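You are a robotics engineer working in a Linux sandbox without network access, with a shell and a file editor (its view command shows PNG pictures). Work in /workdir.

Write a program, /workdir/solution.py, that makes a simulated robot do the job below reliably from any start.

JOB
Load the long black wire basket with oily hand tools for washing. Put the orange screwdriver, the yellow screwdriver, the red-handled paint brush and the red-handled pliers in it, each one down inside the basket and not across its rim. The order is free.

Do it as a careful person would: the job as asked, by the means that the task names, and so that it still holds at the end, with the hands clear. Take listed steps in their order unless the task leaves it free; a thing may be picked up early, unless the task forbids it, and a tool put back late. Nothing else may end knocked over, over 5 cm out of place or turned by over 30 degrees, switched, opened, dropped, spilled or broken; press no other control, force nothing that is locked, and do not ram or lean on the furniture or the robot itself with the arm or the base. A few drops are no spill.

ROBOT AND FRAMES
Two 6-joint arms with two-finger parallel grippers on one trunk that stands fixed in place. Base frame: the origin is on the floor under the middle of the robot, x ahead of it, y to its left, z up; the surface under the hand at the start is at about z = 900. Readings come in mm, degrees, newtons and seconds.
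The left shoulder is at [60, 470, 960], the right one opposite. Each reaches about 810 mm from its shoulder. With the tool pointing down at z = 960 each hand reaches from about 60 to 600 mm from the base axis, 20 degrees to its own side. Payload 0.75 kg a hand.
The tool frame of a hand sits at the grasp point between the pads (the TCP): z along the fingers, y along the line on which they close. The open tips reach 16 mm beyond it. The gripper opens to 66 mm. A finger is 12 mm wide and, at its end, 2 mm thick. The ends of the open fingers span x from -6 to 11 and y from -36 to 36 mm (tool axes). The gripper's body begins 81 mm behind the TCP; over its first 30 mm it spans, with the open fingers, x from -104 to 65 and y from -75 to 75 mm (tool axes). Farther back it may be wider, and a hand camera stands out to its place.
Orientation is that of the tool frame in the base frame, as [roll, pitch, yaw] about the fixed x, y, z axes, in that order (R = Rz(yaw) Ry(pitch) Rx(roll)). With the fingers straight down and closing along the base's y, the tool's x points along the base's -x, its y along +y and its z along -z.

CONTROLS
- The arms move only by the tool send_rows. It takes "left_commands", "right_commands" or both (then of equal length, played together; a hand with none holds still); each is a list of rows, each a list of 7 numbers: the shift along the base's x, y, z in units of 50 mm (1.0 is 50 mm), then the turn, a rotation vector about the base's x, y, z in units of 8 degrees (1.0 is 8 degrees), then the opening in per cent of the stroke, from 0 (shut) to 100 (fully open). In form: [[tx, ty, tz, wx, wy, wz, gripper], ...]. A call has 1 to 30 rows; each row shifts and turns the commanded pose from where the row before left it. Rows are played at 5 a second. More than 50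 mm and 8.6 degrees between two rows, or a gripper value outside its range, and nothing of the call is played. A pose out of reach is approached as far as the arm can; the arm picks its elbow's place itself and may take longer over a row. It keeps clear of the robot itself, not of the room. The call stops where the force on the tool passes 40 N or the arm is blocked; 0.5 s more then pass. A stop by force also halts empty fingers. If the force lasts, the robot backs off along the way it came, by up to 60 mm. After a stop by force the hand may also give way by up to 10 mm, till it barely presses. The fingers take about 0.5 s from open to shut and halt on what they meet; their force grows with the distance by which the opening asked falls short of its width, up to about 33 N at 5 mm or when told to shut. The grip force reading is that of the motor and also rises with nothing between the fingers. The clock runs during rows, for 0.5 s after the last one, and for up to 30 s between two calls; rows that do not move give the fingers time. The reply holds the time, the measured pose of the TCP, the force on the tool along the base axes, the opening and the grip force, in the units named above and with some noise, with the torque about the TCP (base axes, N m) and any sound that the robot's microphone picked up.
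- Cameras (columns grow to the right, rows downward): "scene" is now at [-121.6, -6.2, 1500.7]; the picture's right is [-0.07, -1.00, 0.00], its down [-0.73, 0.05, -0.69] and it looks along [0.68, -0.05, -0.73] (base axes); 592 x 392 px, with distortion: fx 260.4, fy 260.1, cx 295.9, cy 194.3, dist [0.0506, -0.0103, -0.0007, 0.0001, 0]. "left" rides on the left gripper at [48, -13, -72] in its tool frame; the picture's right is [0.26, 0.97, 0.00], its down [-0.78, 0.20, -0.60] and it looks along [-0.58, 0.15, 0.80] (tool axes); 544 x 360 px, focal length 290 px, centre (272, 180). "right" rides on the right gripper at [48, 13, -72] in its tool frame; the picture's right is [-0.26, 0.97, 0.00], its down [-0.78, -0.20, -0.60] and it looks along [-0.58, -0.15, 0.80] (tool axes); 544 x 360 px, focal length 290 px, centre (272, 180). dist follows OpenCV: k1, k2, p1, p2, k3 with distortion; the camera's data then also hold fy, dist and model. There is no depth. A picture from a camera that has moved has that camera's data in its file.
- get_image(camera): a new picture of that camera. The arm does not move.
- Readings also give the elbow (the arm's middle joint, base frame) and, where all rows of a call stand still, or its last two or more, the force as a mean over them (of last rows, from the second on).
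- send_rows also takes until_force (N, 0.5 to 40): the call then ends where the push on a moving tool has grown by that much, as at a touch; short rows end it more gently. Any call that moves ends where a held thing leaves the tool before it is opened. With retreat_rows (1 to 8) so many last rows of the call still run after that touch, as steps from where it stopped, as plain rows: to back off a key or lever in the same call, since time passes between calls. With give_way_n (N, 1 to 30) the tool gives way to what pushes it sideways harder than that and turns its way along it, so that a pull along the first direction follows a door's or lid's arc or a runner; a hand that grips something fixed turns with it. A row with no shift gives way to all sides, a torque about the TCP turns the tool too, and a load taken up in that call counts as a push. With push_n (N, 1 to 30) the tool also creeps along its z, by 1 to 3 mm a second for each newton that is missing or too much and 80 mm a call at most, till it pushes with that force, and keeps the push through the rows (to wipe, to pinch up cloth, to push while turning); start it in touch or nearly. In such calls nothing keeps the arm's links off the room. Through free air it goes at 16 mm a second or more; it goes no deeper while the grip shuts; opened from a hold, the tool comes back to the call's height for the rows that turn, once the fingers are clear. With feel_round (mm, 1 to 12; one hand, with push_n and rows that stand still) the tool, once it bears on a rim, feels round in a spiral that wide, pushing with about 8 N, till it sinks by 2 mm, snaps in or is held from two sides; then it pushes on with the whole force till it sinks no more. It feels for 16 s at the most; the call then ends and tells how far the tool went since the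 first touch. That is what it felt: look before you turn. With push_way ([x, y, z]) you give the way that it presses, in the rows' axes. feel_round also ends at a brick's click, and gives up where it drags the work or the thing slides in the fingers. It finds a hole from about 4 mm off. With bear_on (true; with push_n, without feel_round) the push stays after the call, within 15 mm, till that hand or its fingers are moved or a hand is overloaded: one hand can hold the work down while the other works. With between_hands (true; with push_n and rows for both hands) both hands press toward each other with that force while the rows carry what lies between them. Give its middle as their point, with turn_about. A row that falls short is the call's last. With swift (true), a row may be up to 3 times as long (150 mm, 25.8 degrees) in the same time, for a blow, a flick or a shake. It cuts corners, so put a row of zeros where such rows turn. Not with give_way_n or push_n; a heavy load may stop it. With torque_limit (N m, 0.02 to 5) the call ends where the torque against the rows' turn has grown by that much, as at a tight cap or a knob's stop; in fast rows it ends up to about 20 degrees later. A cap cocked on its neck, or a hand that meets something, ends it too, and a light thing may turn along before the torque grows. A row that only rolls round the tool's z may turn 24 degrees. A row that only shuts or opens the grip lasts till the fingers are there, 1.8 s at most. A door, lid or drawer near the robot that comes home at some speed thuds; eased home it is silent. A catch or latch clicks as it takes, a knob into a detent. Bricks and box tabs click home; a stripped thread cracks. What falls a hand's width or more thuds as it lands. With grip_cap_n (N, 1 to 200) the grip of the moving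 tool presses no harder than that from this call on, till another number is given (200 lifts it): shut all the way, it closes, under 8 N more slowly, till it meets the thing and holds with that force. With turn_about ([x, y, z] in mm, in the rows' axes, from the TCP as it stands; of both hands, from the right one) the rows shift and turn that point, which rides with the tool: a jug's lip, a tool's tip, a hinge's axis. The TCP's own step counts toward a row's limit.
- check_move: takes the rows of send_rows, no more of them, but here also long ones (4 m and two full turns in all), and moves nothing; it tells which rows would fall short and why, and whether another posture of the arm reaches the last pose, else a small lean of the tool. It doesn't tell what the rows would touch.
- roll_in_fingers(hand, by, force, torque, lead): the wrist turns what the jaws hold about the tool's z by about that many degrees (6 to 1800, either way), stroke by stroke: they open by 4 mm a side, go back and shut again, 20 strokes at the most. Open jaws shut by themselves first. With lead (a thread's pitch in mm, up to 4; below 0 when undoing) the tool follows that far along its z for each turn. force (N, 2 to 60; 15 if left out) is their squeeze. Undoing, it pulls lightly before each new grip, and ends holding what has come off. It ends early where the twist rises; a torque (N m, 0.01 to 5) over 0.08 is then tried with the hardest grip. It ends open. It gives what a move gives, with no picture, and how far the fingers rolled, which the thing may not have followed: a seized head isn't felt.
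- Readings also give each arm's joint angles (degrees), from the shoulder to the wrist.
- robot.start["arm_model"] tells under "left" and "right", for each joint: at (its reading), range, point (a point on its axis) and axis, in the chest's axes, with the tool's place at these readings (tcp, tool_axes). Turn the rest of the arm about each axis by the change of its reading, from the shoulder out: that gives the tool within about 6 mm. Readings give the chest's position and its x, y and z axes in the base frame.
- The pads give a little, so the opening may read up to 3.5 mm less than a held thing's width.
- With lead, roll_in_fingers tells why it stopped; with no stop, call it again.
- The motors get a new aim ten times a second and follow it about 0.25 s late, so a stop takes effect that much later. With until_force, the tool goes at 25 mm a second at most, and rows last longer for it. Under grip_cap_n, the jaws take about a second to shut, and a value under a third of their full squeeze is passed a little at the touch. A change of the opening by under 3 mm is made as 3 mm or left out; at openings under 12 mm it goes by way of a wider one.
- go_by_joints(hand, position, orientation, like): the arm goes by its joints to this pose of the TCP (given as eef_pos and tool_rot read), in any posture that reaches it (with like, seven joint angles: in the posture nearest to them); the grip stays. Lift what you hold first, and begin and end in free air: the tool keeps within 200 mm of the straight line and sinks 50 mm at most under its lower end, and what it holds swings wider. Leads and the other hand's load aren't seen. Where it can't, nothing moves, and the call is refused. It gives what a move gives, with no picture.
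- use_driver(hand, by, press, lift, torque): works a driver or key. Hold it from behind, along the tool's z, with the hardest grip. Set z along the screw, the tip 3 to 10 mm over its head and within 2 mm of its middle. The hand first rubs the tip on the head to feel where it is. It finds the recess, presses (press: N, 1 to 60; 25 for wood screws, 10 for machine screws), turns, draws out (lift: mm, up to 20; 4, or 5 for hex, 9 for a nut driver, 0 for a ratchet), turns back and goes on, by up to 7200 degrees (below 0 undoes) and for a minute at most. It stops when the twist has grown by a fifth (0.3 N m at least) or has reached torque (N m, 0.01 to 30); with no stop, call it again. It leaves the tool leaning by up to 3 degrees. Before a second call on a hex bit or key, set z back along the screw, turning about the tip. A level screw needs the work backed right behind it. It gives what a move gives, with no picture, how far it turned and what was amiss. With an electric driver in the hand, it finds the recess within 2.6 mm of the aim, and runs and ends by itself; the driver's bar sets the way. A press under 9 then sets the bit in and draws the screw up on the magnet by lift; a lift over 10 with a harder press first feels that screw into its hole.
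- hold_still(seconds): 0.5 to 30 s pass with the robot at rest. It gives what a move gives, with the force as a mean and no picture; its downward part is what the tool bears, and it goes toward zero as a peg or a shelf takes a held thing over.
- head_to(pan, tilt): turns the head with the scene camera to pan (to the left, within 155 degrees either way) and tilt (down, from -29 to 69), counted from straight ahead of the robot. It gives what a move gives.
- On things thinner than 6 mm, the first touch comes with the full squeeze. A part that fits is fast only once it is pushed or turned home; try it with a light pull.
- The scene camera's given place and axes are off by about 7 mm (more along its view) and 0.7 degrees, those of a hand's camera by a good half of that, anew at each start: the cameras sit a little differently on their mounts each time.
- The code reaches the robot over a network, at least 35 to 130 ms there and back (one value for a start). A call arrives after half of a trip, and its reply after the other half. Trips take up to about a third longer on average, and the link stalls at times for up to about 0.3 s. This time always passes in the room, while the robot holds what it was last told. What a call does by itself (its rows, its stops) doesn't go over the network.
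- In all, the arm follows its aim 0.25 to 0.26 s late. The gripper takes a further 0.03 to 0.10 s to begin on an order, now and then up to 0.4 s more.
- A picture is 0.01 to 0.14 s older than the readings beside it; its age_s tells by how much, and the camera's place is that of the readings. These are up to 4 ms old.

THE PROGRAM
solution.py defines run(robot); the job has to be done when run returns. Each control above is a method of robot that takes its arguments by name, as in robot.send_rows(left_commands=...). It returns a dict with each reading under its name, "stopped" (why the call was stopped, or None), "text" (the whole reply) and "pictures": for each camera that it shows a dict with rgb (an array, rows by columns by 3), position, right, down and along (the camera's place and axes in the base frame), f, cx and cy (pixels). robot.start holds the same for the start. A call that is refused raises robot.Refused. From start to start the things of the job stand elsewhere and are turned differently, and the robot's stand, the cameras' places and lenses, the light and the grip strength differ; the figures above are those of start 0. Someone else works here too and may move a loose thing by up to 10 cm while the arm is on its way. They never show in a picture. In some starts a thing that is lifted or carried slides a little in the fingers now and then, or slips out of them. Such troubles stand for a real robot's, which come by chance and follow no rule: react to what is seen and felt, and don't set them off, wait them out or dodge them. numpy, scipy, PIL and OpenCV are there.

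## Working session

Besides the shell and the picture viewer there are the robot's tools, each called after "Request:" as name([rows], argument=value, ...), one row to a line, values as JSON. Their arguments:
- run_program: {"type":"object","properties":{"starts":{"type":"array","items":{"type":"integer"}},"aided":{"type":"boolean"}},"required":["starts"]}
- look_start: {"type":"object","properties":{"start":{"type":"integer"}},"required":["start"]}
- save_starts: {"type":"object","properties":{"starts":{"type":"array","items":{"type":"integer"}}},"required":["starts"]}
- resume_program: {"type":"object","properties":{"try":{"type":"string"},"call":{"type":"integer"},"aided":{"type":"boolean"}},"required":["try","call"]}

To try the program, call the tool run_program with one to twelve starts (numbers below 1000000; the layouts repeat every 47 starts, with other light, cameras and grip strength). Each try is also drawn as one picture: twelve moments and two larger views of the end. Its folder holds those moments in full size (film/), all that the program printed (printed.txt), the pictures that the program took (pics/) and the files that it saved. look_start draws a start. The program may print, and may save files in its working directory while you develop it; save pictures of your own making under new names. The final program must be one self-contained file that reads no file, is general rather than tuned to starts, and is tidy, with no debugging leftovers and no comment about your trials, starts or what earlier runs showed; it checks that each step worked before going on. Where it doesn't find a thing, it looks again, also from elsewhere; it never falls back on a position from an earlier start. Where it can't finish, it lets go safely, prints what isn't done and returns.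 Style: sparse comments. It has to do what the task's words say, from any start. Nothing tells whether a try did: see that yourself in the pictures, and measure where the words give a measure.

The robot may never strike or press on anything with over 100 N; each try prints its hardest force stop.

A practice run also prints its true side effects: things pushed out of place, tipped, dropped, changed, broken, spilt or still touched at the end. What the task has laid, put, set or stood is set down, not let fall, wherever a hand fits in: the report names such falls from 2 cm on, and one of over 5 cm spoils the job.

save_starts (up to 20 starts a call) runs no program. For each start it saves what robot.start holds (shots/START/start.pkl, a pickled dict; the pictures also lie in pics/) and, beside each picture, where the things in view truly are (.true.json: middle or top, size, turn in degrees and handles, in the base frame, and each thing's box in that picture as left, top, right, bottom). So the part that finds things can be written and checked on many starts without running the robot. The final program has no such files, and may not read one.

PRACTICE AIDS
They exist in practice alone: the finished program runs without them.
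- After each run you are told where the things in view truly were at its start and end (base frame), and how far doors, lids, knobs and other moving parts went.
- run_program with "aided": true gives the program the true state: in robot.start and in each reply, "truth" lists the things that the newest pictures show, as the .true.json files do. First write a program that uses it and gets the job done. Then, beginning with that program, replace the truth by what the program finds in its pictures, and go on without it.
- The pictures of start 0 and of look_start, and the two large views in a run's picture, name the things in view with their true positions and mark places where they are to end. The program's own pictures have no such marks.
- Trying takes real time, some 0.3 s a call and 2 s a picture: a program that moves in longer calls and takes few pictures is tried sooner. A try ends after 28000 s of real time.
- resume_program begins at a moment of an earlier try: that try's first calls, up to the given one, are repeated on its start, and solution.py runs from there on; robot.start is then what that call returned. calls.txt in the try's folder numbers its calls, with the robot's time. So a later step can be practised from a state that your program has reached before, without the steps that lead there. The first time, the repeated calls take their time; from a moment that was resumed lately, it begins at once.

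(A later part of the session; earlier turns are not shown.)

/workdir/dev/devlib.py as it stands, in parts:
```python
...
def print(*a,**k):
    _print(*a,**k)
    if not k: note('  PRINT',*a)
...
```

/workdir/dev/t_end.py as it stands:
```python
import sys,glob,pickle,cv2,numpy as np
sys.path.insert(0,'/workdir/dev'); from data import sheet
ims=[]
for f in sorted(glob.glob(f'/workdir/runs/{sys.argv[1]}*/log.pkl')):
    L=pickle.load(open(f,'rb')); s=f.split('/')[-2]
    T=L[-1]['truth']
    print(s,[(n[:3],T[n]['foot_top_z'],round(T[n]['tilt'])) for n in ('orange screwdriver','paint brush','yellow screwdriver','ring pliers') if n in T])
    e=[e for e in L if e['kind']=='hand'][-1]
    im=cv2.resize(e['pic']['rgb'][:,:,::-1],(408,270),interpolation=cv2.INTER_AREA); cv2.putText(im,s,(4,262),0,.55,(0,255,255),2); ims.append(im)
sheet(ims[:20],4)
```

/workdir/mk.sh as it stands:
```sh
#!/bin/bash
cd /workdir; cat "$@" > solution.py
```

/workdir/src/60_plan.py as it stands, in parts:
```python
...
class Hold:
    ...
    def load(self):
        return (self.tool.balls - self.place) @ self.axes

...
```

Request:
resume_program(try="046_start248", call=293, aided=true)

```text
start 248: the program ran to its end; ended at 500 s after 35 calls; force stops 0; side effects: none; picture: runs/050_start248/film.png
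truly, at the start (base frame, mm): orange screwdriver middle [389.0, -15.0, 920.0], turned -84.0 degrees; yellow screwdriver middle [334.0, -347.0, 913.0], turned 97.0 degrees; paint brush middle [462.0, 262.0, 908.0], turned 57.0 degrees; ring pliers middle [539.0, -526.0, 906.0], turned -77.0 degrees; hex key middle [454.0, -434.0, 902.0], turned -175.0 degrees; mesh basket middle [495.0, -80.0, 972.0], turned -90.0 degrees
truly, at the end (base frame, mm): orange screwdriver middle [518.0, -53.0, 920.0], turned 90.0 degrees; yellow screwdriver middle [460.0, -124.0, 911.0], turned 91.0 degrees; paint brush middle [489.0, -13.0, 926.0], turned -90.0 degrees; ring pliers middle [503.0, -147.0, 938.0], turned 163.0 degrees; shift solenoid middle [522.0, -660.0, 1011.0], turned -158.0 degrees; shift solenoid middle [536.0, -692.0, 1011.0], turned -158.0 degrees; clutch drum middle [471.0, -759.0, 940.0], turned -90.0 degrees; valve body middle [504.0, -775.0, 1010.0], turned -158.0 degrees; hex key middle [454.0, -434.0, 902.0], turned -175.0 degrees; shift solenoid middle [546.0, -720.0, 1011.0], turned -158.0 degrees; shift solenoid middle [556.0, -751.0, 1011.0], turned -158.0 degrees; shift solenoid middle [568.0, -782.0, 1011.0], turned -158.0 degrees
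truly, parts that move: pliers handle turns from 0 (shut) to 24 (open) degrees: 8.6 at the start, 4.3 to 8.6 on the way, 4.3 at the end; test key slides from 0 (shut) to 2 (open) mm: -0 at the start, -0 to -0 on the way, -0 at the end; tester on key slides from 0 (shut) to 2 (open) mm: -0 at the start, -0 to -0 on the way, -0 at the end; bath heat key slides from 0 (shut) to 2 (open) mm: -0 at the start, -0 to -0 on the way, -0 at the end; probe arm turns from -9 (shut) to 106 (open) degrees: 106 at the start, 106 to 106 on the way, 106 at the end
T([503.0, -147.0, 938.0] yaw 163 tilt 20 z [921.0, 954.0]) set()
```

```bash
cd /workdir && grep -E "BASKET|leaning|stroke|tip_in" runs/050_start248/notes.txt | cut -c1-150; python3 - <<'EOF'
import pickle
L=pickle.load(open('/workdir/runs/050_start248/log.pkl','rb'))
print([(e['n'],e['truth'].get('mesh basket',{}).get('centre'),e['truth'].get('mesh basket',{}).get('t')) for e in L])
EOF
./mk.sh src/*.py dev/devlib.py
```

```text
  3 BASKET B([502. -72.] -1.3 0.69) None
 16  454s leaning_out -9.0 
 16  454s plan_stroke right [ 561.4  -47.1 1055.5] [ 557.8 -202.1 1055.5] [[-0.4  0.6  0.7]
 28  482s leaning_out - 
 28  482s tip_in - T([503.0, -147.0, 938.0] yaw 163 tilt 20 z [921.0, 954.0])
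[(3, None, None), (7, [497.0, -80.0, 972.0], 427.6), (13, [497.0, -80.0, 972.0], 444.4), (16, None, 453.7), (28, None, 482.4), (32, [497.0, -81.0, 972.0], 491.8), (35, [497.0, -81.0, 972.0], 491.8)]
```

Request:
run_program(starts=[246,252,254,256,257,258,259,260,261,262], aided=true)

```text
start 246: the program ran to its end; ended at 463 s after 333 calls; force stops 0; side effects: none; picture: runs/051_start246/film.png
truly, at the start (base frame, mm): orange screwdriver middle [274.0, -35.0, 920.0], turned -101.0 degrees; yellow screwdriver middle [305.0, -294.0, 913.0], turned -124.0 degrees; paint brush middle [358.0, 292.0, 908.0], turned 92.0 degrees; ring pliers middle [611.0, -451.0, 906.0], turned -103.0 degrees; hex key middle [404.0, -434.0, 902.0], turned -175.0 degrees; shift solenoid middle [472.0, -660.0, 1011.0], turned -158.0 degrees; shift solenoid middle [486.0, -692.0, 1011.0], turned -158.0 degrees; shift solenoid middle [496.0, -720.0, 1011.0], turned -158.0 degrees; shift solenoid middle [506.0, -751.0, 1011.0], turned -158.0 degrees; pliers handle middle [588.0, -494.0, 906.0], turned to -0.0 degrees (shut 0.0, open 24.0); valve body middle [454.0, -775.0, 1010.0], turned -158.0 degrees; clutch drum middle [421.0, -759.0, 940.0], turned -90.0 degrees; funnel middle [580.0, 240.0, 962.0], turned -90.0 degrees
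truly, at the end (base frame, mm): orange screwdriver middle [474.0, -59.0, 920.0], turned 90.0 degrees; yellow screwdriver middle [439.0, -48.0, 915.0], turned 84.0 degrees; paint brush middle [431.0, -58.0, 927.0], turned 93.0 degrees; ring pliers middle [476.0, -95.0, 957.0], turned -9.0 degrees; shift solenoid middle [472.0, -660.0, 1011.0], turned -158.0 degrees; shift solenoid middle [486.0, -692.0, 1011.0], turned -158.0 degrees; valve body middle [454.0, -775.0, 1010.0], turned -158.0 degrees; clutch drum middle [421.0, -759.0, 940.0], turned -90.0 degrees; shift solenoid middle [496.0, -720.0, 1011.0], turned -158.0 degrees; hex key middle [404.0, -434.0, 902.0], turned -175.0 degrees; shift solenoid middle [506.0, -751.0, 1011.0], turned -158.0 degrees; shift solenoid middle [518.0, -782.0, 1011.0], turned -158.0 degrees; shift solenoid middle [536.0, -838.0, 1011.0], turned -158.0 degrees
truly, parts that move: pliers handle turns from 0 (shut) to 24 (open) degrees: -0 at the start, -0 to 7.8 on the way, 7.8 at the end; test key slides from 0 (shut) to 2 (open) mm: -0 at the start, -0 to -0 on the way, -0 at the end; tester on key slides from 0 (shut) to 2 (open) mm: -0 at the start, -0 to -0 on the way, -0 at the end; pump hub bush slides from 0 (shut) to 15 (open) mm: 0 at the start, 0 to 0 on the way, 0 at the end
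orange screwdriver: stopped in row 7 (right hand): the held thing left the tool; the commanded pose is now the measured one
All four tools are in the basket.

start 252: the program ran to its end; ended at 389 s after 280 calls; force stops 0; side effects: none; picture: runs/051_start252/film.png
truly, at the start (base frame, mm): orange screwdriver middle [285.0, 12.0, 920.0], turned 102.0 degrees; mesh basket top [421.0, -62.0, 905.0], turned -91.0 degrees; yellow screwdriver middle [285.0, -368.0, 913.0], turned 76.0 degrees; paint brush middle [362.0, 343.0, 908.0], turned 179.0 degrees; ring pliers middle [543.0, -509.0, 906.0], turned 48.0 degrees; mesh basket middle [421.0, -62.0, 972.0], turned -91.0 degrees; hex key middle [404.0, -434.0, 902.0], turned -175.0 degrees; funnel middle [580.0, 240.0, 962.0], turned -90.0 degrees
truly, at the end (base frame, mm): orange screwdriver middle [455.0, -55.0, 924.0], turned -88.0 degrees; mesh basket top [421.0, -62.0, 905.0], turned -91.0 degrees; yellow screwdriver middle [420.0, -59.0, 915.0], turned 85.0 degrees; paint brush middle [424.0, -52.0, 928.0], turned 103.0 degrees; ring pliers middle [409.0, -77.0, 934.0], turned -22.0 degrees; shift solenoid middle [472.0, -660.0, 1011.0], turned -158.0 degrees; shift solenoid middle [486.0, -692.0, 1011.0], turned -158.0 degrees; valve body middle [454.0, -775.0, 1010.0], turned -158.0 degrees; shift solenoid middle [496.0, -720.0, 1011.0], turned -158.0 degrees; clutch drum middle [421.0, -759.0, 940.0], turned -90.0 degrees; hex key middle [404.0, -434.0, 902.0], turned -175.0 degrees; shift solenoid middle [506.0, -751.0, 1011.0], turned -158.0 degrees; shift solenoid middle [518.0, -782.0, 1011.0], turned -158.0 degrees
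truly, parts that move: pliers handle turns from 0 (shut) to 24 (open) degrees: -0 at the start, -0 to 10.4 on the way, 10.4 at the end; tester on key slides from 0 (shut) to 2 (open) mm: -0 at the start, -0 to -0 on the way, -0 at the end; test key slides from 0 (shut) to 2 (open) mm: -0 at the start, -0 to -0 on the way, -0 at the end; pump hub bush slides from 0 (shut) to 15 (open) mm: 0 at the start, 0 to 0 on the way, 0 at the end
All four tools are in the basket.

start 254: the program ran to its end; ended at 480 s after 321 calls; force stops 1, the hardest at 40 N; side effects: none; picture: runs/051_start254/film.png
truly, at the start (base frame, mm): orange screwdriver middle [360.0, -99.0, 920.0], turned -90.0 degrees; mesh basket top [475.0, -124.0, 905.0], turned 86.0 degrees; yellow screwdriver middle [356.0, -427.0, 913.0], turned -99.0 degrees; paint brush middle [427.0, 281.0, 908.0], turned 64.0 degrees; ring pliers middle [536.0, -484.0, 906.0], turned 20.0 degrees; hex key middle [454.0, -484.0, 902.0], turned -175.0 degrees; shift solenoid middle [522.0, -710.0, 1011.0], turned -158.0 degrees; pliers handle middle [585.0, -480.0, 906.0], turned to -0.0 degrees (shut 0.0, open 24.0); shift solenoid middle [536.0, -742.0, 1011.0], turned -158.0 degrees; shift solenoid middle [546.0, -770.0, 1011.0], turned -158.0 degrees; clutch drum middle [471.0, -809.0, 940.0], turned -90.0 degrees; valve body middle [504.0, -825.0, 1010.0], turned -158.0 degrees; mesh basket middle [475.0, -124.0, 972.0], turned 86.0 degrees
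truly, at the end (base frame, mm): orange screwdriver middle [439.0, -96.0, 924.0], turned -99.0 degrees; mesh basket top [470.0, -124.0, 905.0], turned 86.0 degrees; yellow screwdriver middle [513.0, -99.0, 913.0], turned -91.0 degrees; paint brush middle [481.0, -98.0, 912.0], turned -94.0 degrees; ring pliers middle [470.0, -104.0, 926.0], turned -18.0 degrees; shift solenoid middle [522.0, -710.0, 1011.0], turned -158.0 degrees; hex key middle [454.0, -484.0, 902.0], turned -175.0 degrees; shift solenoid middle [536.0, -742.0, 1011.0], turned -158.0 degrees; clutch drum middle [471.0, -809.0, 940.0], turned -90.0 degrees; valve body middle [504.0, -825.0, 1010.0], turned -158.0 degrees; shift solenoid middle [546.0, -770.0, 1011.0], turned -158.0 degrees; shift solenoid middle [556.0, -801.0, 1011.0], turned -158.0 degrees
truly, parts that move: pliers handle turns from 0 (shut) to 24 (open) degrees: -0 at the start, -0 to 8.2 on the way, 8.2 at the end; tester on key slides from 0 (shut) to 2 (open) mm: -0 at the start, -0 to -0 on the way, -0 at the end; test key slides from 0 (shut) to 2 (open) mm: -0 at the start, -0 to -0 on the way, -0 at the end
pliers: it was not seen from above
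All four tools are in the basket.

start 256: the program ran to its end; ended at 445 s after 305 calls; force stops 0; side effects: none; picture: runs/051_start256/film.png
truly, at the start (base frame, mm): orange screwdriver middle [298.0, -24.0, 920.0], turned 76.0 degrees; mesh basket top [445.0, -80.0, 905.0], turned -90.0 degrees; yellow screwdriver middle [301.0, -352.0, 913.0], turned 90.0 degrees; paint brush middle [393.0, 244.0, 908.0], turned -163.0 degrees; ring pliers middle [633.0, -513.0, 906.0], turned 8.0 degrees; hex key middle [404.0, -434.0, 902.0], turned -175.0 degrees; mesh basket middle [445.0, -80.0, 972.0], turned -90.0 degrees; funnel middle [580.0, 240.0, 962.0], turned -90.0 degrees
truly, at the end (base frame, mm): orange screwdriver middle [457.0, -131.0, 941.0], turned 74.0 degrees; mesh basket top [446.0, -80.0, 905.0], turned -90.0 degrees; yellow screwdriver middle [450.0, -79.0, 917.0], turned 87.0 degrees; paint brush middle [457.0, -41.0, 935.0], turned 103.0 degrees; ring pliers middle [432.0, -102.0, 933.0], turned 148.0 degrees; shift solenoid middle [472.0, -660.0, 1011.0], turned -158.0 degrees; shift solenoid middle [486.0, -692.0, 1011.0], turned -158.0 degrees; valve body middle [454.0, -775.0, 1010.0], turned -158.0 degrees; shift solenoid middle [496.0, -720.0, 1011.0], turned -158.0 degrees; clutch drum middle [421.0, -759.0, 940.0], turned -90.0 degrees; hex key middle [404.0, -434.0, 902.0], turned -175.0 degrees; shift solenoid middle [506.0, -751.0, 1011.0], turned -158.0 degrees; shift solenoid middle [518.0, -782.0, 1011.0], turned -158.0 degrees
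truly, parts that move: pliers handle turns from 0 (shut) to 24 (open) degrees: -0 at the start, -0 to 9 on the way, 6.1 at the end; test key slides from 0 (shut) to 2 (open) mm: -0 at the start, -0 to -0 on the way, -0 at the end; tester on key slides from 0 (shut) to 2 (open) mm: -0 at the start, -0 to -0 on the way, -0 at the end; bath start key slides from 0 (shut) to 2 (open) mm: -0 at the start, -0 to -0 on the way, -0 at the end; bath heat key slides from 0 (shut) to 2 (open) mm: -0 at the start, -0 to -0 on the way, -0 at the end
paint brush: it is no longer under the hand
All four tools are in the basket.

start 257: the program ran to its end; ended at 569 s after 423 calls; force stops 0; side effects: none; picture: runs/051_start257/film.png
truly, at the start (base frame, mm): orange screwdriver middle [289.0, -61.0, 920.0], turned -109.0 degrees; yellow screwdriver middle [273.0, -344.0, 913.0], turned -107.0 degrees; paint brush middle [368.0, 255.0, 908.0], turned 40.0 degrees; ring pliers middle [575.0, -349.0, 906.0], turned 180.0 degrees; hex key middle [404.0, -434.0, 902.0], turned -175.0 degrees; shift solenoid middle [472.0, -660.0, 1011.0], turned -158.0 degrees; shift solenoid middle [486.0, -692.0, 1011.0], turned -158.0 degrees; shift solenoid middle [496.0, -720.0, 1011.0], turned -158.0 degrees; pliers handle middle [527.0, -336.0, 906.0], turned to -0.0 degrees (shut 0.0, open 24.0); shift solenoid middle [506.0, -751.0, 1011.0], turned -158.0 degrees; valve body middle [454.0, -775.0, 1010.0], turned -158.0 degrees; clutch drum middle [421.0, -759.0, 940.0], turned -90.0 degrees; shift solenoid middle [518.0, -782.0, 1011.0], turned -158.0 degrees; funnel middle [580.0, 240.0, 962.0], turned -90.0 degrees
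truly, at the end (base frame, mm): orange screwdriver middle [413.0, -64.0, 924.0], turned 90.0 degrees; paint brush middle [452.0, -67.0, 926.0], turned 97.0 degrees; ring pliers middle [450.0, -112.0, 931.0], turned -6.0 degrees; shift solenoid middle [472.0, -660.0, 1011.0], turned -158.0 degrees; shift solenoid middle [486.0, -692.0, 1011.0], turned -158.0 degrees; valve body middle [454.0, -775.0, 1010.0], turned -158.0 degrees; shift solenoid middle [496.0, -720.0, 1011.0], turned -158.0 degrees; clutch drum middle [421.0, -759.0, 940.0], turned -90.0 degrees; hex key middle [404.0, -434.0, 902.0], turned -175.0 degrees; shift solenoid middle [506.0, -751.0, 1011.0], turned -158.0 degrees; shift solenoid middle [518.0, -782.0, 1011.0], turned -158.0 degrees; shift solenoid middle [536.0, -838.0, 1011.0], turned -158.0 degrees
truly, parts that move: pliers handle turns from 0 (shut) to 24 (open) degrees: -0 at the start, -0 to 18.2 on the way, 18.2 at the end; tester on key slides from 0 (shut) to 2 (open) mm: -0 at the start, -0 to -0 on the way, -0 at the end; test key slides from 0 (shut) to 2 (open) mm: -0 at the start, -0 to -0 on the way, -0 at the end; probe arm turns from -9 (shut) to 106 (open) degrees: 106 at the start, 106 to 106 on the way, 106 at the end; bath start key slides from 0 (shut) to 2 (open) mm: -0 at the start, -0 to -0 on the way, -0 at the end; pump hub bush slides from 0 (shut) to 15 (open) mm: 0 at the start, 0 to 0 on the way, 0 at the end
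yellow screwdriver: it is not in the fingers as it was taken
yellow screwdriver: a finger has not come down to the bench
paint brush: stopped in row 6 (left hand): the held thing left the tool; the commanded pose is now the measured one
paint brush: stopped in row 10 (left hand): the held thing left the tool; the commanded pose is now the measured one
All four tools are in the basket.

start 258: the program ran to its end; ended at 416 s after 301 calls; force stops 0; side effects: none; picture: runs/051_start258/film.png
truly, at the start (base frame, mm): orange screwdriver middle [313.0, -87.0, 920.0], turned 86.0 degrees; mesh basket top [445.0, -130.0, 905.0], turned -90.0 degrees; yellow screwdriver middle [350.0, -427.0, 913.0], turned -88.0 degrees; paint brush middle [294.0, 283.0, 908.0], turned -119.0 degrees; ring pliers middle [590.0, -531.0, 906.0], turned 117.0 degrees; mesh basket middle [445.0, -130.0, 972.0], turned -90.0 degrees; hex key middle [404.0, -484.0, 902.0], turned -175.0 degrees; pump hub bush middle [600.0, 690.0, 945.0], slid to 0.0 (shut 0.0, open 15.0); pump hub middle [600.0, 690.0, 920.0], turned -90.0 degrees; funnel middle [580.0, 190.0, 962.0], turned -90.0 degrees
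truly, at the end (base frame, mm): orange screwdriver middle [471.0, -142.0, 920.0], turned 90.0 degrees; mesh basket top [445.0, -130.0, 905.0], turned -90.0 degrees; yellow screwdriver middle [436.0, -156.0, 915.0], turned 90.0 degrees; paint brush middle [424.0, -63.0, 920.0], turned -88.0 degrees; ring pliers middle [427.0, -161.0, 929.0], turned -13.0 degrees; shift solenoid middle [472.0, -710.0, 1011.0], turned -158.0 degrees; hex key middle [404.0, -484.0, 902.0], turned -175.0 degrees; shift solenoid middle [486.0, -742.0, 1011.0], turned -158.0 degrees; shift solenoid middle [496.0, -770.0, 1011.0], turned -158.0 degrees; valve body middle [454.0, -825.0, 1010.0], turned -158.0 degrees; clutch drum middle [421.0, -809.0, 940.0], turned -90.0 degrees; shift solenoid middle [506.0, -801.0, 1011.0], turned -158.0 degrees; shift solenoid middle [518.0, -832.0, 1011.0], turned -158.0 degrees
truly, parts that move: pump hub bush slides from 0 (shut) to 15 (open) mm: 0 at the start, 0 to 0 on the way, 0 at the end; pliers handle turns from 0 (shut) to 24 (open) degrees: -0 at the start, -0 to 2.1 on the way, 2.1 at the end; test key slides from 0 (shut) to 2 (open) mm: -0 at the start, -0 to -0 on the way, -0 at the end; bath start key slides from 0 (shut) to 2 (open) mm: -0 at the start, -0 to -0 on the way, -0 at the end; bath heat key slides from 0 (shut) to 2 (open) mm: -0 at the start, -0 to -0 on the way, -0 at the end; tester on key slides from 0 (shut) to 2 (open) mm: -0 at the start, -0 to -0 on the way, -0 at the end; sun gear bush slides from 0 (shut) to 15 (open) mm: 0 at the start, 0 to 0 on the way, 0 at the end
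All four tools are in the basket.

start 259: the program ran to its end; ended at 408 s after 269 calls; force stops 0; side effects: none; picture: runs/051_start259/film.png
truly, at the start (base frame, mm): orange screwdriver middle [349.0, 19.0, 920.0], turned 87.0 degrees; mesh basket top [495.0, -30.0, 905.0], turned -90.0 degrees; yellow screwdriver middle [382.0, -316.0, 913.0], turned 87.0 degrees; paint brush middle [374.0, 288.0, 908.0], turned -151.0 degrees; ring pliers middle [663.0, -451.0, 906.0], turned -154.0 degrees; shift solenoid middle [522.0, -610.0, 1011.0], turned -158.0 degrees; hex key middle [454.0, -384.0, 902.0], turned -175.0 degrees; shift solenoid middle [536.0, -642.0, 1011.0], turned -158.0 degrees; shift solenoid middle [546.0, -670.0, 1011.0], turned -158.0 degrees; clutch drum middle [471.0, -709.0, 940.0], turned -90.0 degrees; valve body middle [504.0, -725.0, 1010.0], turned -158.0 degrees; shift solenoid middle [556.0, -701.0, 1011.0], turned -158.0 degrees; pliers handle middle [614.0, -460.0, 906.0], turned to -0.0 degrees (shut 0.0, open 24.0); funnel middle [630.0, 290.0, 962.0], turned -90.0 degrees
truly, at the end (base frame, mm): orange screwdriver middle [464.0, -63.0, 924.0], turned 90.0 degrees; mesh basket top [496.0, -30.0, 905.0], turned -90.0 degrees; yellow screwdriver middle [526.0, -58.0, 911.0], turned 93.0 degrees; paint brush middle [518.0, -32.0, 923.0], turned 96.0 degrees; ring pliers middle [494.0, -48.0, 928.0], turned -6.0 degrees; shift solenoid middle [522.0, -610.0, 1011.0], turned -158.0 degrees; valve body middle [504.0, -725.0, 1010.0], turned -158.0 degrees; clutch drum middle [471.0, -709.0, 940.0], turned -90.0 degrees; shift solenoid middle [536.0, -642.0, 1011.0], turned -158.0 degrees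; shift solenoid middle [546.0, -670.0, 1011.0], turned -158.0 degrees; shift solenoid middle [556.0, -701.0, 1011.0], turned -158.0 degrees; shift solenoid middle [568.0, -732.0, 1011.0], turned -158.0 degrees
truly, parts that move: pliers handle turns from 0 (shut) to 24 (open) degrees: -0 at the start, -0 to 13.2 on the way, 13.2 at the end; tester on key slides from 0 (shut) to 2 (open) mm: -0 at the start, -0 to -0 on the way, -0 at the end; test key slides from 0 (shut) to 2 (open) mm: -0 at the start, -0 to -0 on the way, -0 at the end
All four tools are in the basket.

start 260: the program ran to its end; ended at 484 s after 341 calls; force stops 1, the hardest at 40 N; side effects: none; picture: runs/051_start260/film.png
truly, at the start (base frame, mm): orange screwdriver middle [360.0, -49.0, 920.0], turned -90.0 degrees; mesh basket top [453.0, 33.0, 905.0], turned -88.0 degrees; yellow screwdriver middle [377.0, -323.0, 913.0], turned 160.0 degrees; paint brush middle [326.0, 262.0, 908.0], turned -90.0 degrees; ring pliers middle [546.0, -530.0, 906.0], turned -58.0 degrees; hex key middle [454.0, -434.0, 902.0], turned -175.0 degrees
truly, at the end (base frame, mm): orange screwdriver middle [438.0, 1.0, 920.0], turned -91.0 degrees; mesh basket top [459.0, 32.0, 905.0], turned -88.0 degrees; yellow screwdriver middle [425.0, -32.0, 914.0], turned 100.0 degrees; paint brush middle [476.0, 38.0, 912.0], turned -86.0 degrees; ring pliers middle [480.0, 17.0, 932.0], turned 169.0 degrees; shift solenoid middle [522.0, -660.0, 1011.0], turned -158.0 degrees; shift solenoid middle [536.0, -692.0, 1011.0], turned -158.0 degrees; clutch drum middle [471.0, -759.0, 940.0], turned -90.0 degrees; valve body middle [504.0, -775.0, 1010.0], turned -158.0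 degrees; shift solenoid middle [547.0, -720.0, 1011.0], turned -158.0 degrees; shift solenoid middle [556.0, -751.0, 1011.0], turned -158.0 degrees
truly, parts that move: test key slides from 0 (shut) to 2 (open) mm: -0 at the start, -0 to -0 on the way, -0 at the end; tester on key slides from 0 (shut) to 2 (open) mm: -0 at the start, -0 to -0 on the way, -0 at the end; pliers handle turns from 0 (shut) to 24 (open) degrees: -0 at the start, -0 to 9.3 on the way, 2.7 at the end; bath heat key slides from 0 (shut) to 2 (open) mm: -0 at the start, -0 to -0 on the way, -0 at the end; bath start key slides from 0 (shut) to 2 (open) mm: -0 at the start, -0 to -0 on the way, -0 at the end; pump hub bush slides from 0 (shut) to 15 (open) mm: 0 at the start, 0 to 0 on the way, 0 at the end
orange screwdriver: stopped in row 1 (left hand): the force on the tool passed its limit at 40 N (the readings are from after the stop); the commanded pose is now the measured one
All four tools are in the basket.

start 261: the program ran to its end; ended at 431 s after 314 calls; force stops 0; side effects: none; picture: runs/051_start261/film.png
truly, at the start (base frame, mm): orange screwdriver middle [290.0, -40.0, 920.0], turned 100.0 degrees; mesh basket top [436.0, -129.0, 905.0], turned -90.0 degrees; yellow screwdriver middle [280.0, -350.0, 913.0], turned 107.0 degrees; paint brush middle [315.0, 283.0, 908.0], turned 107.0 degrees; ring pliers middle [595.0, -458.0, 906.0], turned -86.0 degrees; mesh basket middle [436.0, -129.0, 972.0], turned -90.0 degrees; hex key middle [404.0, -434.0, 902.0], turned -175.0 degrees; funnel middle [580.0, 240.0, 962.0], turned -90.0 degrees
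truly, at the end (base frame, mm): orange screwdriver middle [447.0, -117.0, 917.0], turned 90.0 degrees; mesh basket top [436.0, -129.0, 905.0], turned -90.0 degrees; yellow screwdriver middle [428.0, -115.0, 912.0], turned 81.0 degrees; paint brush middle [440.0, -62.0, 928.0], turned -104.0 degrees; ring pliers middle [470.0, -127.0, 924.0], turned -179.0 degrees; shift solenoid middle [472.0, -660.0, 1011.0], turned -158.0 degrees; shift solenoid middle [486.0, -692.0, 1011.0], turned -158.0 degrees; valve body middle [454.0, -775.0, 1010.0], turned -158.0 degrees; shift solenoid middle [496.0, -720.0, 1011.0], turned -158.0 degrees; clutch drum middle [421.0, -759.0, 940.0], turned -90.0 degrees; hex key middle [404.0, -434.0, 902.0], turned -175.0 degrees; shift solenoid middle [506.0, -751.0, 1011.0], turned -158.0 degrees; shift solenoid middle [518.0, -782.0, 1011.0], turned -158.0 degrees; shift solenoid middle [536.0, -839.0, 1011.0], turned -158.0 degrees
truly, parts that move: pliers handle turns from 0 (shut) to 24 (open) degrees: -0 at the start, -0 to 7.9 on the way, 7.9 at the end; tester on key slides from 0 (shut) to 2 (open) mm: -0 at the start, -0 to -0 on the way, -0 at the end; test key slides from 0 (shut) to 2 (open) mm: -0 at the start, -0 to -0 on the way, -0 at the end; pump hub bush slides from 0 (shut) to 15 (open) mm: 0 at the start, 0 to 0 on the way, 0 at the end; bath start key slides from 0 (shut) to 2 (open) mm: -0 at the start, -0 to -0 on the way, -0 at the end; sun gear bush slides from 0 (shut) to 15 (open) mm: 0 at the start, 0 to 0 on the way, 0 at the end
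paint brush: it is no longer under the hand
All four tools are in the basket.

start 262: the program ran to its end; ended at 639 s after 414 calls; force stops 0; side effects: none; picture: runs/051_start262/film.png
truly, at the start (base frame, mm): orange screwdriver middle [333.0, 46.0, 920.0], turned -86.0 degrees; mesh basket top [472.0, -46.0, 905.0], turned -89.0 degrees; yellow screwdriver middle [307.0, -452.0, 913.0], turned -89.0 degrees; paint brush middle [367.0, 252.0, 908.0], turned 179.0 degrees; ring pliers middle [600.0, -461.0, 906.0], turned 87.0 degrees; mesh basket middle [472.0, -46.0, 972.0], turned -89.0 degrees
truly, at the end (base frame, mm): orange screwdriver middle [437.0, 3.0, 924.0], turned 95.0 degrees; yellow screwdriver middle [496.0, -51.0, 911.0], turned 99.0 degrees; paint brush middle [479.0, -41.0, 916.0], turned 91.0 degrees; ring pliers middle [507.0, -49.0, 940.0], turned 35.0 degrees; shift solenoid middle [522.0, -660.0, 1011.0], turned -158.0 degrees; shift solenoid middle [536.0, -692.0, 1011.0], turned -158.0 degrees; clutch drum middle [471.0, -759.0, 940.0], turned -90.0 degrees; valve body middle [504.0, -775.0, 1010.0], turned -158.0 degrees; hex key middle [454.0, -434.0, 902.0], turned -175.0 degrees; shift solenoid middle [546.0, -720.0, 1011.0], turned -158.0 degrees; shift solenoid middle [556.0, -751.0, 1011.0], turned -158.0 degrees; shift solenoid middle [568.0, -782.0, 1011.0], turned -158.0 degrees
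truly, parts that move: pliers handle turns from 0 (shut) to 24 (open) degrees: -0 at the start, -0 to 5.8 on the way, 5.8 at the end; test key slides from 0 (shut) to 2 (open) mm: -0 at the start, -0 to -0 on the way, -0 at the end; tester on key slides from 0 (shut) to 2 (open) mm: -0 at the start, -0 to -0 on the way, -0 at the end; pump hub bush slides from 0 (shut) to 15 (open) mm: 0 at the start, 0 to 0 on the way, 0 at the end; bath heat key slides from 0 (shut) to 2 (open) mm: -0 at the start, -0 to -0 on the way, -0 at the end
orange screwdriver: it is not in the fingers as it was taken
paint brush: it is no longer under the hand
All four tools are in the basket.
```

```bash
cd /workdir && python3 dev/t_end.py 051; for s in 246 252 254 256 257 258 259 260 261 262; do echo -n "$s: "; grep LIFT runs/051_start$s/notes.txt | python3 -c "
import sys,re
for l in sys.stdin:
    v=[float(x) for x in re.findall(r'-?\d+\.?\d*',l)]; print('%d>%d(%d)'%(v[1]-v[10],v[4]-v[10],v[7]-v[10]),end=' ')
print()"; done; grep -l plan_stroke runs/051_*/notes.txt
```

```text
051_start246 [('ora', [904.0, 935.0], 90), ('pai', [899.0, 954.0], 10), ('yel', [902.0, 927.0], 1), ('rin', [930.0, 984.0], 78)]
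051_start252 [('ora', [900.0, 948.0], 3), ('pai', [900.0, 956.0], 34), ('yel', [902.0, 927.0], 1), ('rin', [893.0, 975.0], 29)]
051_start254 [('ora', [900.0, 948.0], 3), ('pai', [903.0, 922.0], 1), ('yel', [900.0, 926.0], 90), ('rin', [906.0, 945.0], 6)]
051_start256 [('ora', [921.0, 961.0], 1), ('pai', [899.0, 970.0], 15), ('yel', [902.0, 933.0], 2), ('rin', [884.0, 983.0], 40)]
051_start257 [('ora', [900.0, 948.0], 3), ('pai', [902.0, 950.0], 23), ('yel', [888.0, 929.0], 175), ('rin', [895.0, 967.0], 25)]
051_start258 [('ora', [904.0, 935.0], 90), ('pai', [901.0, 939.0], 16), ('yel', [902.0, 927.0], 1), ('rin', [897.0, 960.0], 21)]
051_start259 [('ora', [900.0, 948.0], 3), ('pai', [899.0, 948.0], 9), ('yel', [895.0, 928.0], 90), ('rin', [890.0, 965.0], 43)]
051_start260 [('ora', [902.0, 939.0], 179), ('pai', [904.0, 921.0], 0), ('yel', [904.0, 924.0], 90), ('rin', [895.0, 969.0], 22)]
051_start261 [('ora', [895.0, 940.0], 90), ('pai', [900.0, 956.0], 11), ('yel', [896.0, 927.0], 90), ('rin', [898.0, 950.0], 120)]
051_start262 [('ora', [900.0, 948.0], 3), ('pai', [899.0, 932.0], 12), ('yel', [895.0, 927.0], 90), ('rin', [902.0, 977.0], 81)]
246: 96>123(95) 54>124(55) 47>124(56) 135>134(134) 382>382(382) 
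252: 39>123(39) 60>107(19) 160>160(160) 330>292(292) 
254: 84>123(83) 76>121(33) 142>140(140) 294>256(256) 
256: 73>121(73) 60>121(61) 136>135(135) 433>432(432) 
257: 62>125(61) 36>123(35) 72>124(72) 117>124(116) 103>123(103) 118>121(117) 317>316(316) 
258: 123>121(121) 86>122(42) 90>124(88) 344>321(321) 
259: 99>122(98) 72>122(70) 120>123(119) 361>361(361) 
260: 142>141(141) 90>101(-3) 149>147(147) 49>100(48) 296>286(286) 
261: 56>123(55) 61>122(18) 96>123(95) 374>373(373) 
262: 34>125(33) 53>87(30) 53>93(35) 151>151(151) 315>281(281) 
```

```bash
cd /workdir && f(){ grep -v fit_to runs/051_start$1/notes.txt | grep -B$3 -A$4 "$2" | sed -E 's/ seen [0-9.]+//; s/ st [0-9]+//; s/\.0//g; s/\.( |\])/\1/g; s/ +/ /g' | cut -c1-190; echo; }; f 257 "not in the fingers" 7 0; f 262 "not in the fingers" 7 0; f 260 "STOP" 3 1
```

```text
 22 52s sight S([ 288 -310 911] -106 m 0.97 f 0.80 sc 2.21) 
 26 55s sight S([ 288 -309 911] -106 m 0.99 f 0.90 sc 2.27) 
 28 56s sight S([ 288 -308 911] -106 m 0.95 f 0.88 sc 2.23) 
 37 63s touch_down - p[ 290 -303 917] op 40.7 g0 F[3.4, 8.2, 13.6] exp 916
 38 63s sight S([ 287 -308 911] -106 m 0.96 f 0.89 sc 2.26) 
 40 LIFT [ 290 -303 917] -> [ 353 -303 1076] straight [ 289 -303 1076] edge 228
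 41 68s grasp S([ 288 -308 911] -106 m 0.95 f 0.88 sc 2.23) p[ 352 -302 1074] op 3.2 g33 F[-13.1, -8.9, -8.6]
 PRINT yellow screwdriver: it is not in the fingers as it was taken

107 176s touch_down - p[332 84 915] op 48.6 g0 F[7.7, 12.5, 11.7] exp 917
108 176s sight S([330 76 916] -85 m 0.72 f 0.70 sc 1.18) 
111 LIFT [332 84 920] -> [ 366 7 1079] straight [ 309 46 1079] edge 279
112 183s grasp S([331 77 915] -85 m 0.61 f 0.48 sc 0.90) p[ 367 9 1079] op 30.4 g33 F[6.9, 9.8, -3.7]
113 183s check_hold H(right ora t22 l0 + g0) m 0.76 op 30.4 p[ 367 9 1079] T([370, -29, 1082] yaw -84 tilt 8 z [1047, 1118])
177 244s touch_down - p[331 82 921] op 30.4 g33 F[2.3, 5.4, 4.4] exp 917
179 246s set_down - S([331 77 915] -85 m 0.61 f 0.48 sc 0.90) T([335, 45, 920] yaw -85 tilt 3 z [896, 944])
 PRINT orange screwdriver: it is not in the fingers as it was taken

115 159s grasp S([358 -16 920] -93 m 0.97 f 0.83 sc 1.56) p[ 375 -22 1076] op 33.4 g26 F[-11.7, 16.3, -8.7]
116 159s check_hold H(left ora t-43 l-29 + g0) m 0.86 op 33.4 p[ 375 -22 1076] T([377, -48, 1075] yaw -89 tilt 5 z [1047, 1102])
119 163s check_hold H(left ora t-43 l-29 + g0) m 0.85 op 33.4 p[ 458 217 1195] T([460, 194, 1184] yaw -87 tilt 20 z [1127, 1241])
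 STOP call 120 stopped in row 3 (left hand): the held thing left the tool [([454.6, 222, 1169.2], [-4.4, 2.2, -6.1], 563)]
120 165s plan_relay S([428 378 917] -33 m 00 f 00 sc 00) 
 STOP call 126 stopped in row 1 (left hand): at 40 N [([409.5, 369.1, 966.8], [2.4, 3, -0.3], 274)]
 PRINT orange screwdriver: stopped in row 1 (left hand): the force on the tool passed its limit at 40 N (the readings are from after the stop); the commanded pose is now the measured one
```

```bash
cd /workdir; ls; wc src/*.py; cat mk.sh; cat src/10_base.py src/20_arm.py
```

```text
dev
mk.sh
pics
runs
sheet.py
shots
solution.py
src
start0
tab.py
   73   227  1759 src/10_base.py
  217  1343 10073 src/20_arm.py
  118   625  5587 src/30_view.py
  283  2029 14702 src/40_tools.py
  229  1643 12346 src/50_basket.py
  237  1934 13200 src/60_plan.py
  443  2405 21428 src/70_job.py
 1600 10206 79095 total
#!/bin/bash
cd /workdir; cat "$@" > solution.py
"""Loads two screwdrivers, a paint brush and a pair of pliers into the wire basket."""
import itertools
from dataclasses import dataclass, replace

import cv2
import numpy as np
from scipy.ndimage import distance_transform_edt
from scipy.spatial import KDTree
from scipy.spatial.transform import Rotation

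# Lengths are in mm, angles in degrees, places in the base frame.
BENCH = 900.
TRAVEL = 1072.  # the hand and its load cross the bench above this height
SIDE = {'left': 1, 'right': -1}
UP = np.array([0., 0., 1.])
DOWN = np.diag([-1., 1., -1.])
STAR = np.vstack([np.eye(3), -np.eye(3)])


def rotation(vector):
    return Rotation.from_rotvec(np.radians(vector)).as_matrix()


def turn_between(a, b):
    return np.degrees(Rotation.from_matrix(b @ a.T).as_rotvec())


def rot_x(angle):
    c, s = np.cos(np.radians(angle)), np.sin(np.radians(angle))
    return np.array([[1, 0, 0], [0, c, -s], [0, s, c]])


def rot_y(angle):
    c, s = np.cos(np.radians(angle)), np.sin(np.radians(angle))
    return np.array([[c, 0, s], [0, 1, 0], [-s, 0, c]])


def rot_z(angle):
    c, s = np.cos(np.radians(angle)), np.sin(np.radians(angle))
    return np.array([[c, -s, 0], [s, c, 0], [0, 0, 1]])


def wrap(angle):
    return (angle + 180) % 360 - 180


def bearing(vector):
    return np.degrees(np.arctan2(vector[1], vector[0]))


def length(vector):
    return float(np.linalg.norm(vector))


def ramp(x, low, high):
    return np.clip((x - low) / (high - low), 0, 1)


class Trouble(Exception):
    """A step did not work out."""


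class Blocked(Trouble):
    """A move was stopped by force or fell short."""


class Adrift(Trouble):
    """It is not known how the tool lies in the fingers."""


class Lost(Trouble):
    """The tool is nowhere to be seen."""


# ---------------------------------------------------------------- arms

UPPER_ARM, FOREARM, WRIST_TO_TCP, CRANK = 305.9, 300., 199.7, 11.31
JOINT_RANGE = np.array([[-100, -70, 2, -120, 12, -165], [100, 68, 170, 120, 122, 165]])  # for planning
JOINT_STOPS = np.array([[-172, -101, 26, -172, -102, -172], [172, 68.7, 175, 172, 123.5, 172]])  # no command goes beyond these


def shoulder(hand):
    return np.array([60., 470. * SIDE[hand], 960.])


def stretch(hand, p, R):
    return np.linalg.norm(p - R[:, 2] * WRIST_TO_TCP - shoulder(hand), axis=-1)


def within_reach(hand, p, R, limit=586):
    """The pose, drawn level toward the shoulder as far as is needed."""
    d = p - R[:, 2] * WRIST_TO_TCP - shoulder(hand)
    room = np.sqrt(max(limit ** 2 - d[2] ** 2, 1))
    return p - d * [1, 1, 0] * max(0, 1 - room / np.hypot(d[0], d[1])), R


def hand_points(opening):
    """Points along the edges of the gripper and its cameras, in tool axes."""
    y = opening / 2
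    edges = ([(-4, y + 2, 16.5), (-24, y + 28, -40), (-24, y + 28, -81), (-20, 75, -81), (27, 75, -81), (32, y + 28, -81),
              (32, y + 28, -40), (9, y + 2, 16.5)],
             [(35, 34, -66), (65, 34, -66), (65, 34, -100)], [(-30, 21, -96), (-104, 21, -96), (-104, 21, -135)],
             [(30, 30, -130), (30, 30, -200)], [(-30, 30, -140), (-30, 30, -200)])
    half = np.vstack([np.linspace(a, b, int(length(np.subtract(b, a)) / 14) + 2) for edge in edges for a, b in zip(edge, edge[1:])])
    return np.unique(np.vstack([half, half * [1, -1, 1]]), axis=0)


def droop(load, swing):
    """How far the points of a load, given from the TCP, may sink if it swings in the fingers by that angle."""
    return np.radians(swing) * np.hypot(load[..., 0], load[..., 1])


def forward(hand, q):
    s = -SIDE[hand]
    fore = rot_z(s * q[0]) @ rot_y(q[1] + q[2])
    R = fore @ rot_z(s * q[3]) @ rot_y(q[4]) @ rot_z(s * q[5])
    elbow = shoulder(hand) + rot_z(s * q[0]) @ rot_y(q[1] + CRANK)[:, 2] * UPPER_ARM
    return elbow + fore[:, 2] * FOREARM + R[:, 2] * WRIST_TO_TCP, R


def inverse(hand, p, R):
    s = -SIDE[hand]
    d = p - R[:, 2] * WRIST_TO_TCP - shoulder(hand)
    bend = np.arccos(np.clip((d @ d - UPPER_ARM ** 2 - FOREARM ** 2) / (2 * UPPER_ARM * FOREARM), -1, 1))
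    rise = np.arctan2(np.hypot(d[0], d[1]), d[2]) - np.arctan2(FOREARM * np.sin(bend), UPPER_ARM + FOREARM * np.cos(bend))
    heading, rise, bend = np.degrees([np.arctan2(d[1], d[0]), rise, bend])
    M = (rot_z(heading) @ rot_y(rise + bend)).T @ R
    wrist = np.degrees([s * np.arctan2(M[1, 2], M[0, 2]), np.arccos(np.clip(M[2, 2], -1, 1)), s * np.arctan2(M[2, 1], -M[2, 0])])
    return np.array([s * heading, rise - CRANK, bend + CRANK, *wrist])


def reachable(hand, p, R, limit=592):
    if stretch(hand, p, R) > limit:
        return False
    q = inverse(hand, p, R)
    return bool(np.all(q > JOINT_RANGE[0]) and np.all(q < JOINT_RANGE[1]))


def line(a, b, step, turn=6.):
    (p0, R0), (p1, R1) = a, b
    w = turn_between(R0, R1)
    n = max(1, int(np.ceil(max(length(p1 - p0) / step, length(w) / turn))))
    return [(p0 + (p1 - p0) * k / n, rotation(w * k / n) @ R0) for k in range(1, n + 1)]


class Arm:
    """One arm, commanded ahead of its target by the lag that friction leaves in each joint."""

    def __init__(self, robot, hand):
        self.robot, self.hand = robot, hand
        self.lag = np.array([[-.4, 0., -.26, .2, -.2, -.3], [.05, 1.7, 1., .6, .35, .15]])  # turning forward, backward
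        self.grip = 100.
        self.load = np.zeros((0, 3))
        self.way_out = None
        self.read(robot.start)
        self.command = self.pose

    def read(self, reply):
        get = lambda name: reply[f'{self.hand}_{name}']
        self.p = np.array(get('eef_pos'), float)
        self.R = Rotation.from_euler('xyz', get('tool_rot'), degrees=True).as_matrix()
        self.pose = self.p, self.R
        self.q = inverse(self.hand, *self.pose)
        self.opening, self.force = get('opening'), get('ft_force')

    @property
    def holding(self):
        return len(self.load) > 0 and self.opening > 3.5

    def send(self, poses):
        poses = [pose for a, b in zip([self.command, *poses], poses) for pose in line(a, b, 48, 8.3)]
        for i in range(0, len(poses), 30):
            rows, start = [], self.command
            for p, R in poses[i:i + 30]:
                rows.append([*map(float, (p - self.command[0]) / 50), *map(float, turn_between(self.command[1], R) / 8), self.grip])
                self.command = p, R
            try:
                reply = self.robot.send_rows(**{f'{self.hand}_commands': rows})
            except self.robot.Refused as refusal:
                self.command = start
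                raise Trouble(f'a move was refused: {refusal}') from refusal
            self.read(reply)
            if reply['stopped'] or 'out of reach' in reply['text']:
                self.command = self.pose
                reason = reply['stopped'] or 'the hand has not got to where it was sent'
                raise (Trouble if 'left the tool' in reason else Blocked)(reason)

    def follow(self, path, learn=True, keen=6.):
        q, start = self.q, self.q
        lag = q - inverse(self.hand, *self.command)
        run = np.zeros(6)
        poses = []
        for pose in path:
            step = inverse(self.hand, *pose) - q
            q = q + step
            lag = np.clip(lag - keen * step, *self.lag)
            run = np.where(run * step > 0, run + step, step)
            poses.append(forward(self.hand, np.clip(q - lag, *JOINT_STOPS)))
        self.send(poses)
        if learn:
            lag = self.q - inverse(self.hand, *self.command)
            moved = (np.abs(run) > 1) | ((self.q - start) * np.sign(run) > .15)
            ahead = np.where(moved & (run > 0), lag, np.minimum(self.lag[0], lag))
            behind = np.where(moved & (run < 0), lag, np.maximum(self.lag[1], lag))
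            self.lag = np.array([np.minimum(ahead, behind - .1), behind]).clip(-4, 4)

    def glide(self, path):
        """Follows a path through free air. Near full stretch friction reads as a large force, so a stop there is not final."""
        for _ in range(4):
            try:
                return self.follow(path)
            except Blocked:
                if stretch(self.hand, *self.pose) < 555:
                    raise
                path = path[np.argmin([length(p - self.p) for p, _ in path]):]
        self.follow(path)

    def move(self, p, R=None, step=30., within=None):
        target = np.array(p, float), self.R if R is None else R
        self.follow(line(self.pose, target, step))
        for _ in range(3 if within else 0):
            if length(self.p - target[0]) < within:
                break
            self.follow([target], keen=12.)

    def parts(self):
        """Clouds of points whose hulls hold the hand, the two links and the load."""
        base, wrist = shoulder(self.hand), self.p - self.R[:, 2] * WRIST_TO_TCP
        elbow = base + rot_z(-SIDE[self.hand] * self.q[0]) @ rot_y(self.q[1] + CRANK)[:, 2] * UPPER_ARM
        links = [np.vstack([a + 65 * STAR, b + 65 * STAR]) for a, b in ((base, elbow), (elbow, wrist))]
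        return links + [self.p + (points[:, None] + 12 * STAR).reshape(-1, 3) @ self.R.T
                        for points in (hand_points(self.opening), self.load)]

    def lowest(self, p, R, swing=0.):
        load = self.load @ R.T
        return p[2] + np.r_[hand_points(self.opening) @ R[2], load[:, 2] - droop(load, swing)].min()

    def aloft(self, p, R):
        """The pose, raised until the hand and its load are clear of everything on the bench."""
        return within_reach(self.hand, p + UP * max(0, TRAVEL - 4 - self.lowest(p, R, 22)), R, 588)

    def swing(self, p, R):
        """Moves through free air by turning each joint evenly."""
        turns = inverse(self.hand, p, R) - self.q
        at = lambda t: self.aloft(*forward(self.hand, self.q + turns * t))
        coarse = [at(t) for t in np.linspace(0, 1, 21)]
        need = max(max(length(b[0] - a[0]) / 36, length(turn_between(a[1], b[1])) / 7) for a, b in zip(coarse, coarse[1:]))
        t = np.linspace(0, 1, int(need * 26) + 3)[1:]
        self.glide(line(self.pose, coarse[0], 25) + [at(s) for s in t - np.sin(2 * np.pi * t) / 22])

    def set_opening(self, opening):
        self.grip = float(np.clip(opening / .66, 0, 100))
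        try:
            self.send([self.command] * 2)
        except Blocked:  # the fingertips have pressed on the bench, and the hand has given way
            self.send([self.command] * 2)

    def let_go(self, opening):
        self.load = self.load[:0]
        self.set_opening(opening)
        self.send([self.command] * 3)

    def back_out(self):
        if self.way_out is not None:
            self.glide(line(self.pose, self.way_out, 15))
            self.way_out = None

    def park(self):
        p, R = np.array([200, 600 * SIDE[self.hand], 1180.]), rot_z(40 * SIDE[self.hand]) @ DOWN
        if length(self.p - p) > 40:
            self.swing(p, R)

    def touch_down(self, p, R, way, expected):
        """Advances from p in small steps until the fingers stop sinking; above the expected height that may be friction."""
        step = np.clip(length(p - shoulder(self.hand)) / 125, 1.5, 3)  # the arm is stiffer close in
        stalled = 0
        for z in np.arange(p[2] - step, expected - 28, -step):
            before = self.pose
            try:
                self.follow([(p + way * (z - p[2]) / way[2], R)], learn=False)
            except Blocked:
                if before[0][2] > expected + 10:
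                    raise
                return self.move(*before, step=6)
            stalled = stalled + 1 if before[0][2] - self.p[2] < .4 * step else 0
            behind = (self.p[2] - z) / step
            if (stalled >= 2 and behind > 1.5 + 2.2 * ramp(self.p[2] - expected, 3, 7)) or (stalled and self.force[2] > 28):
                return self.follow([self.pose], learn=False)
        raise Trouble('the bench was not felt')
```

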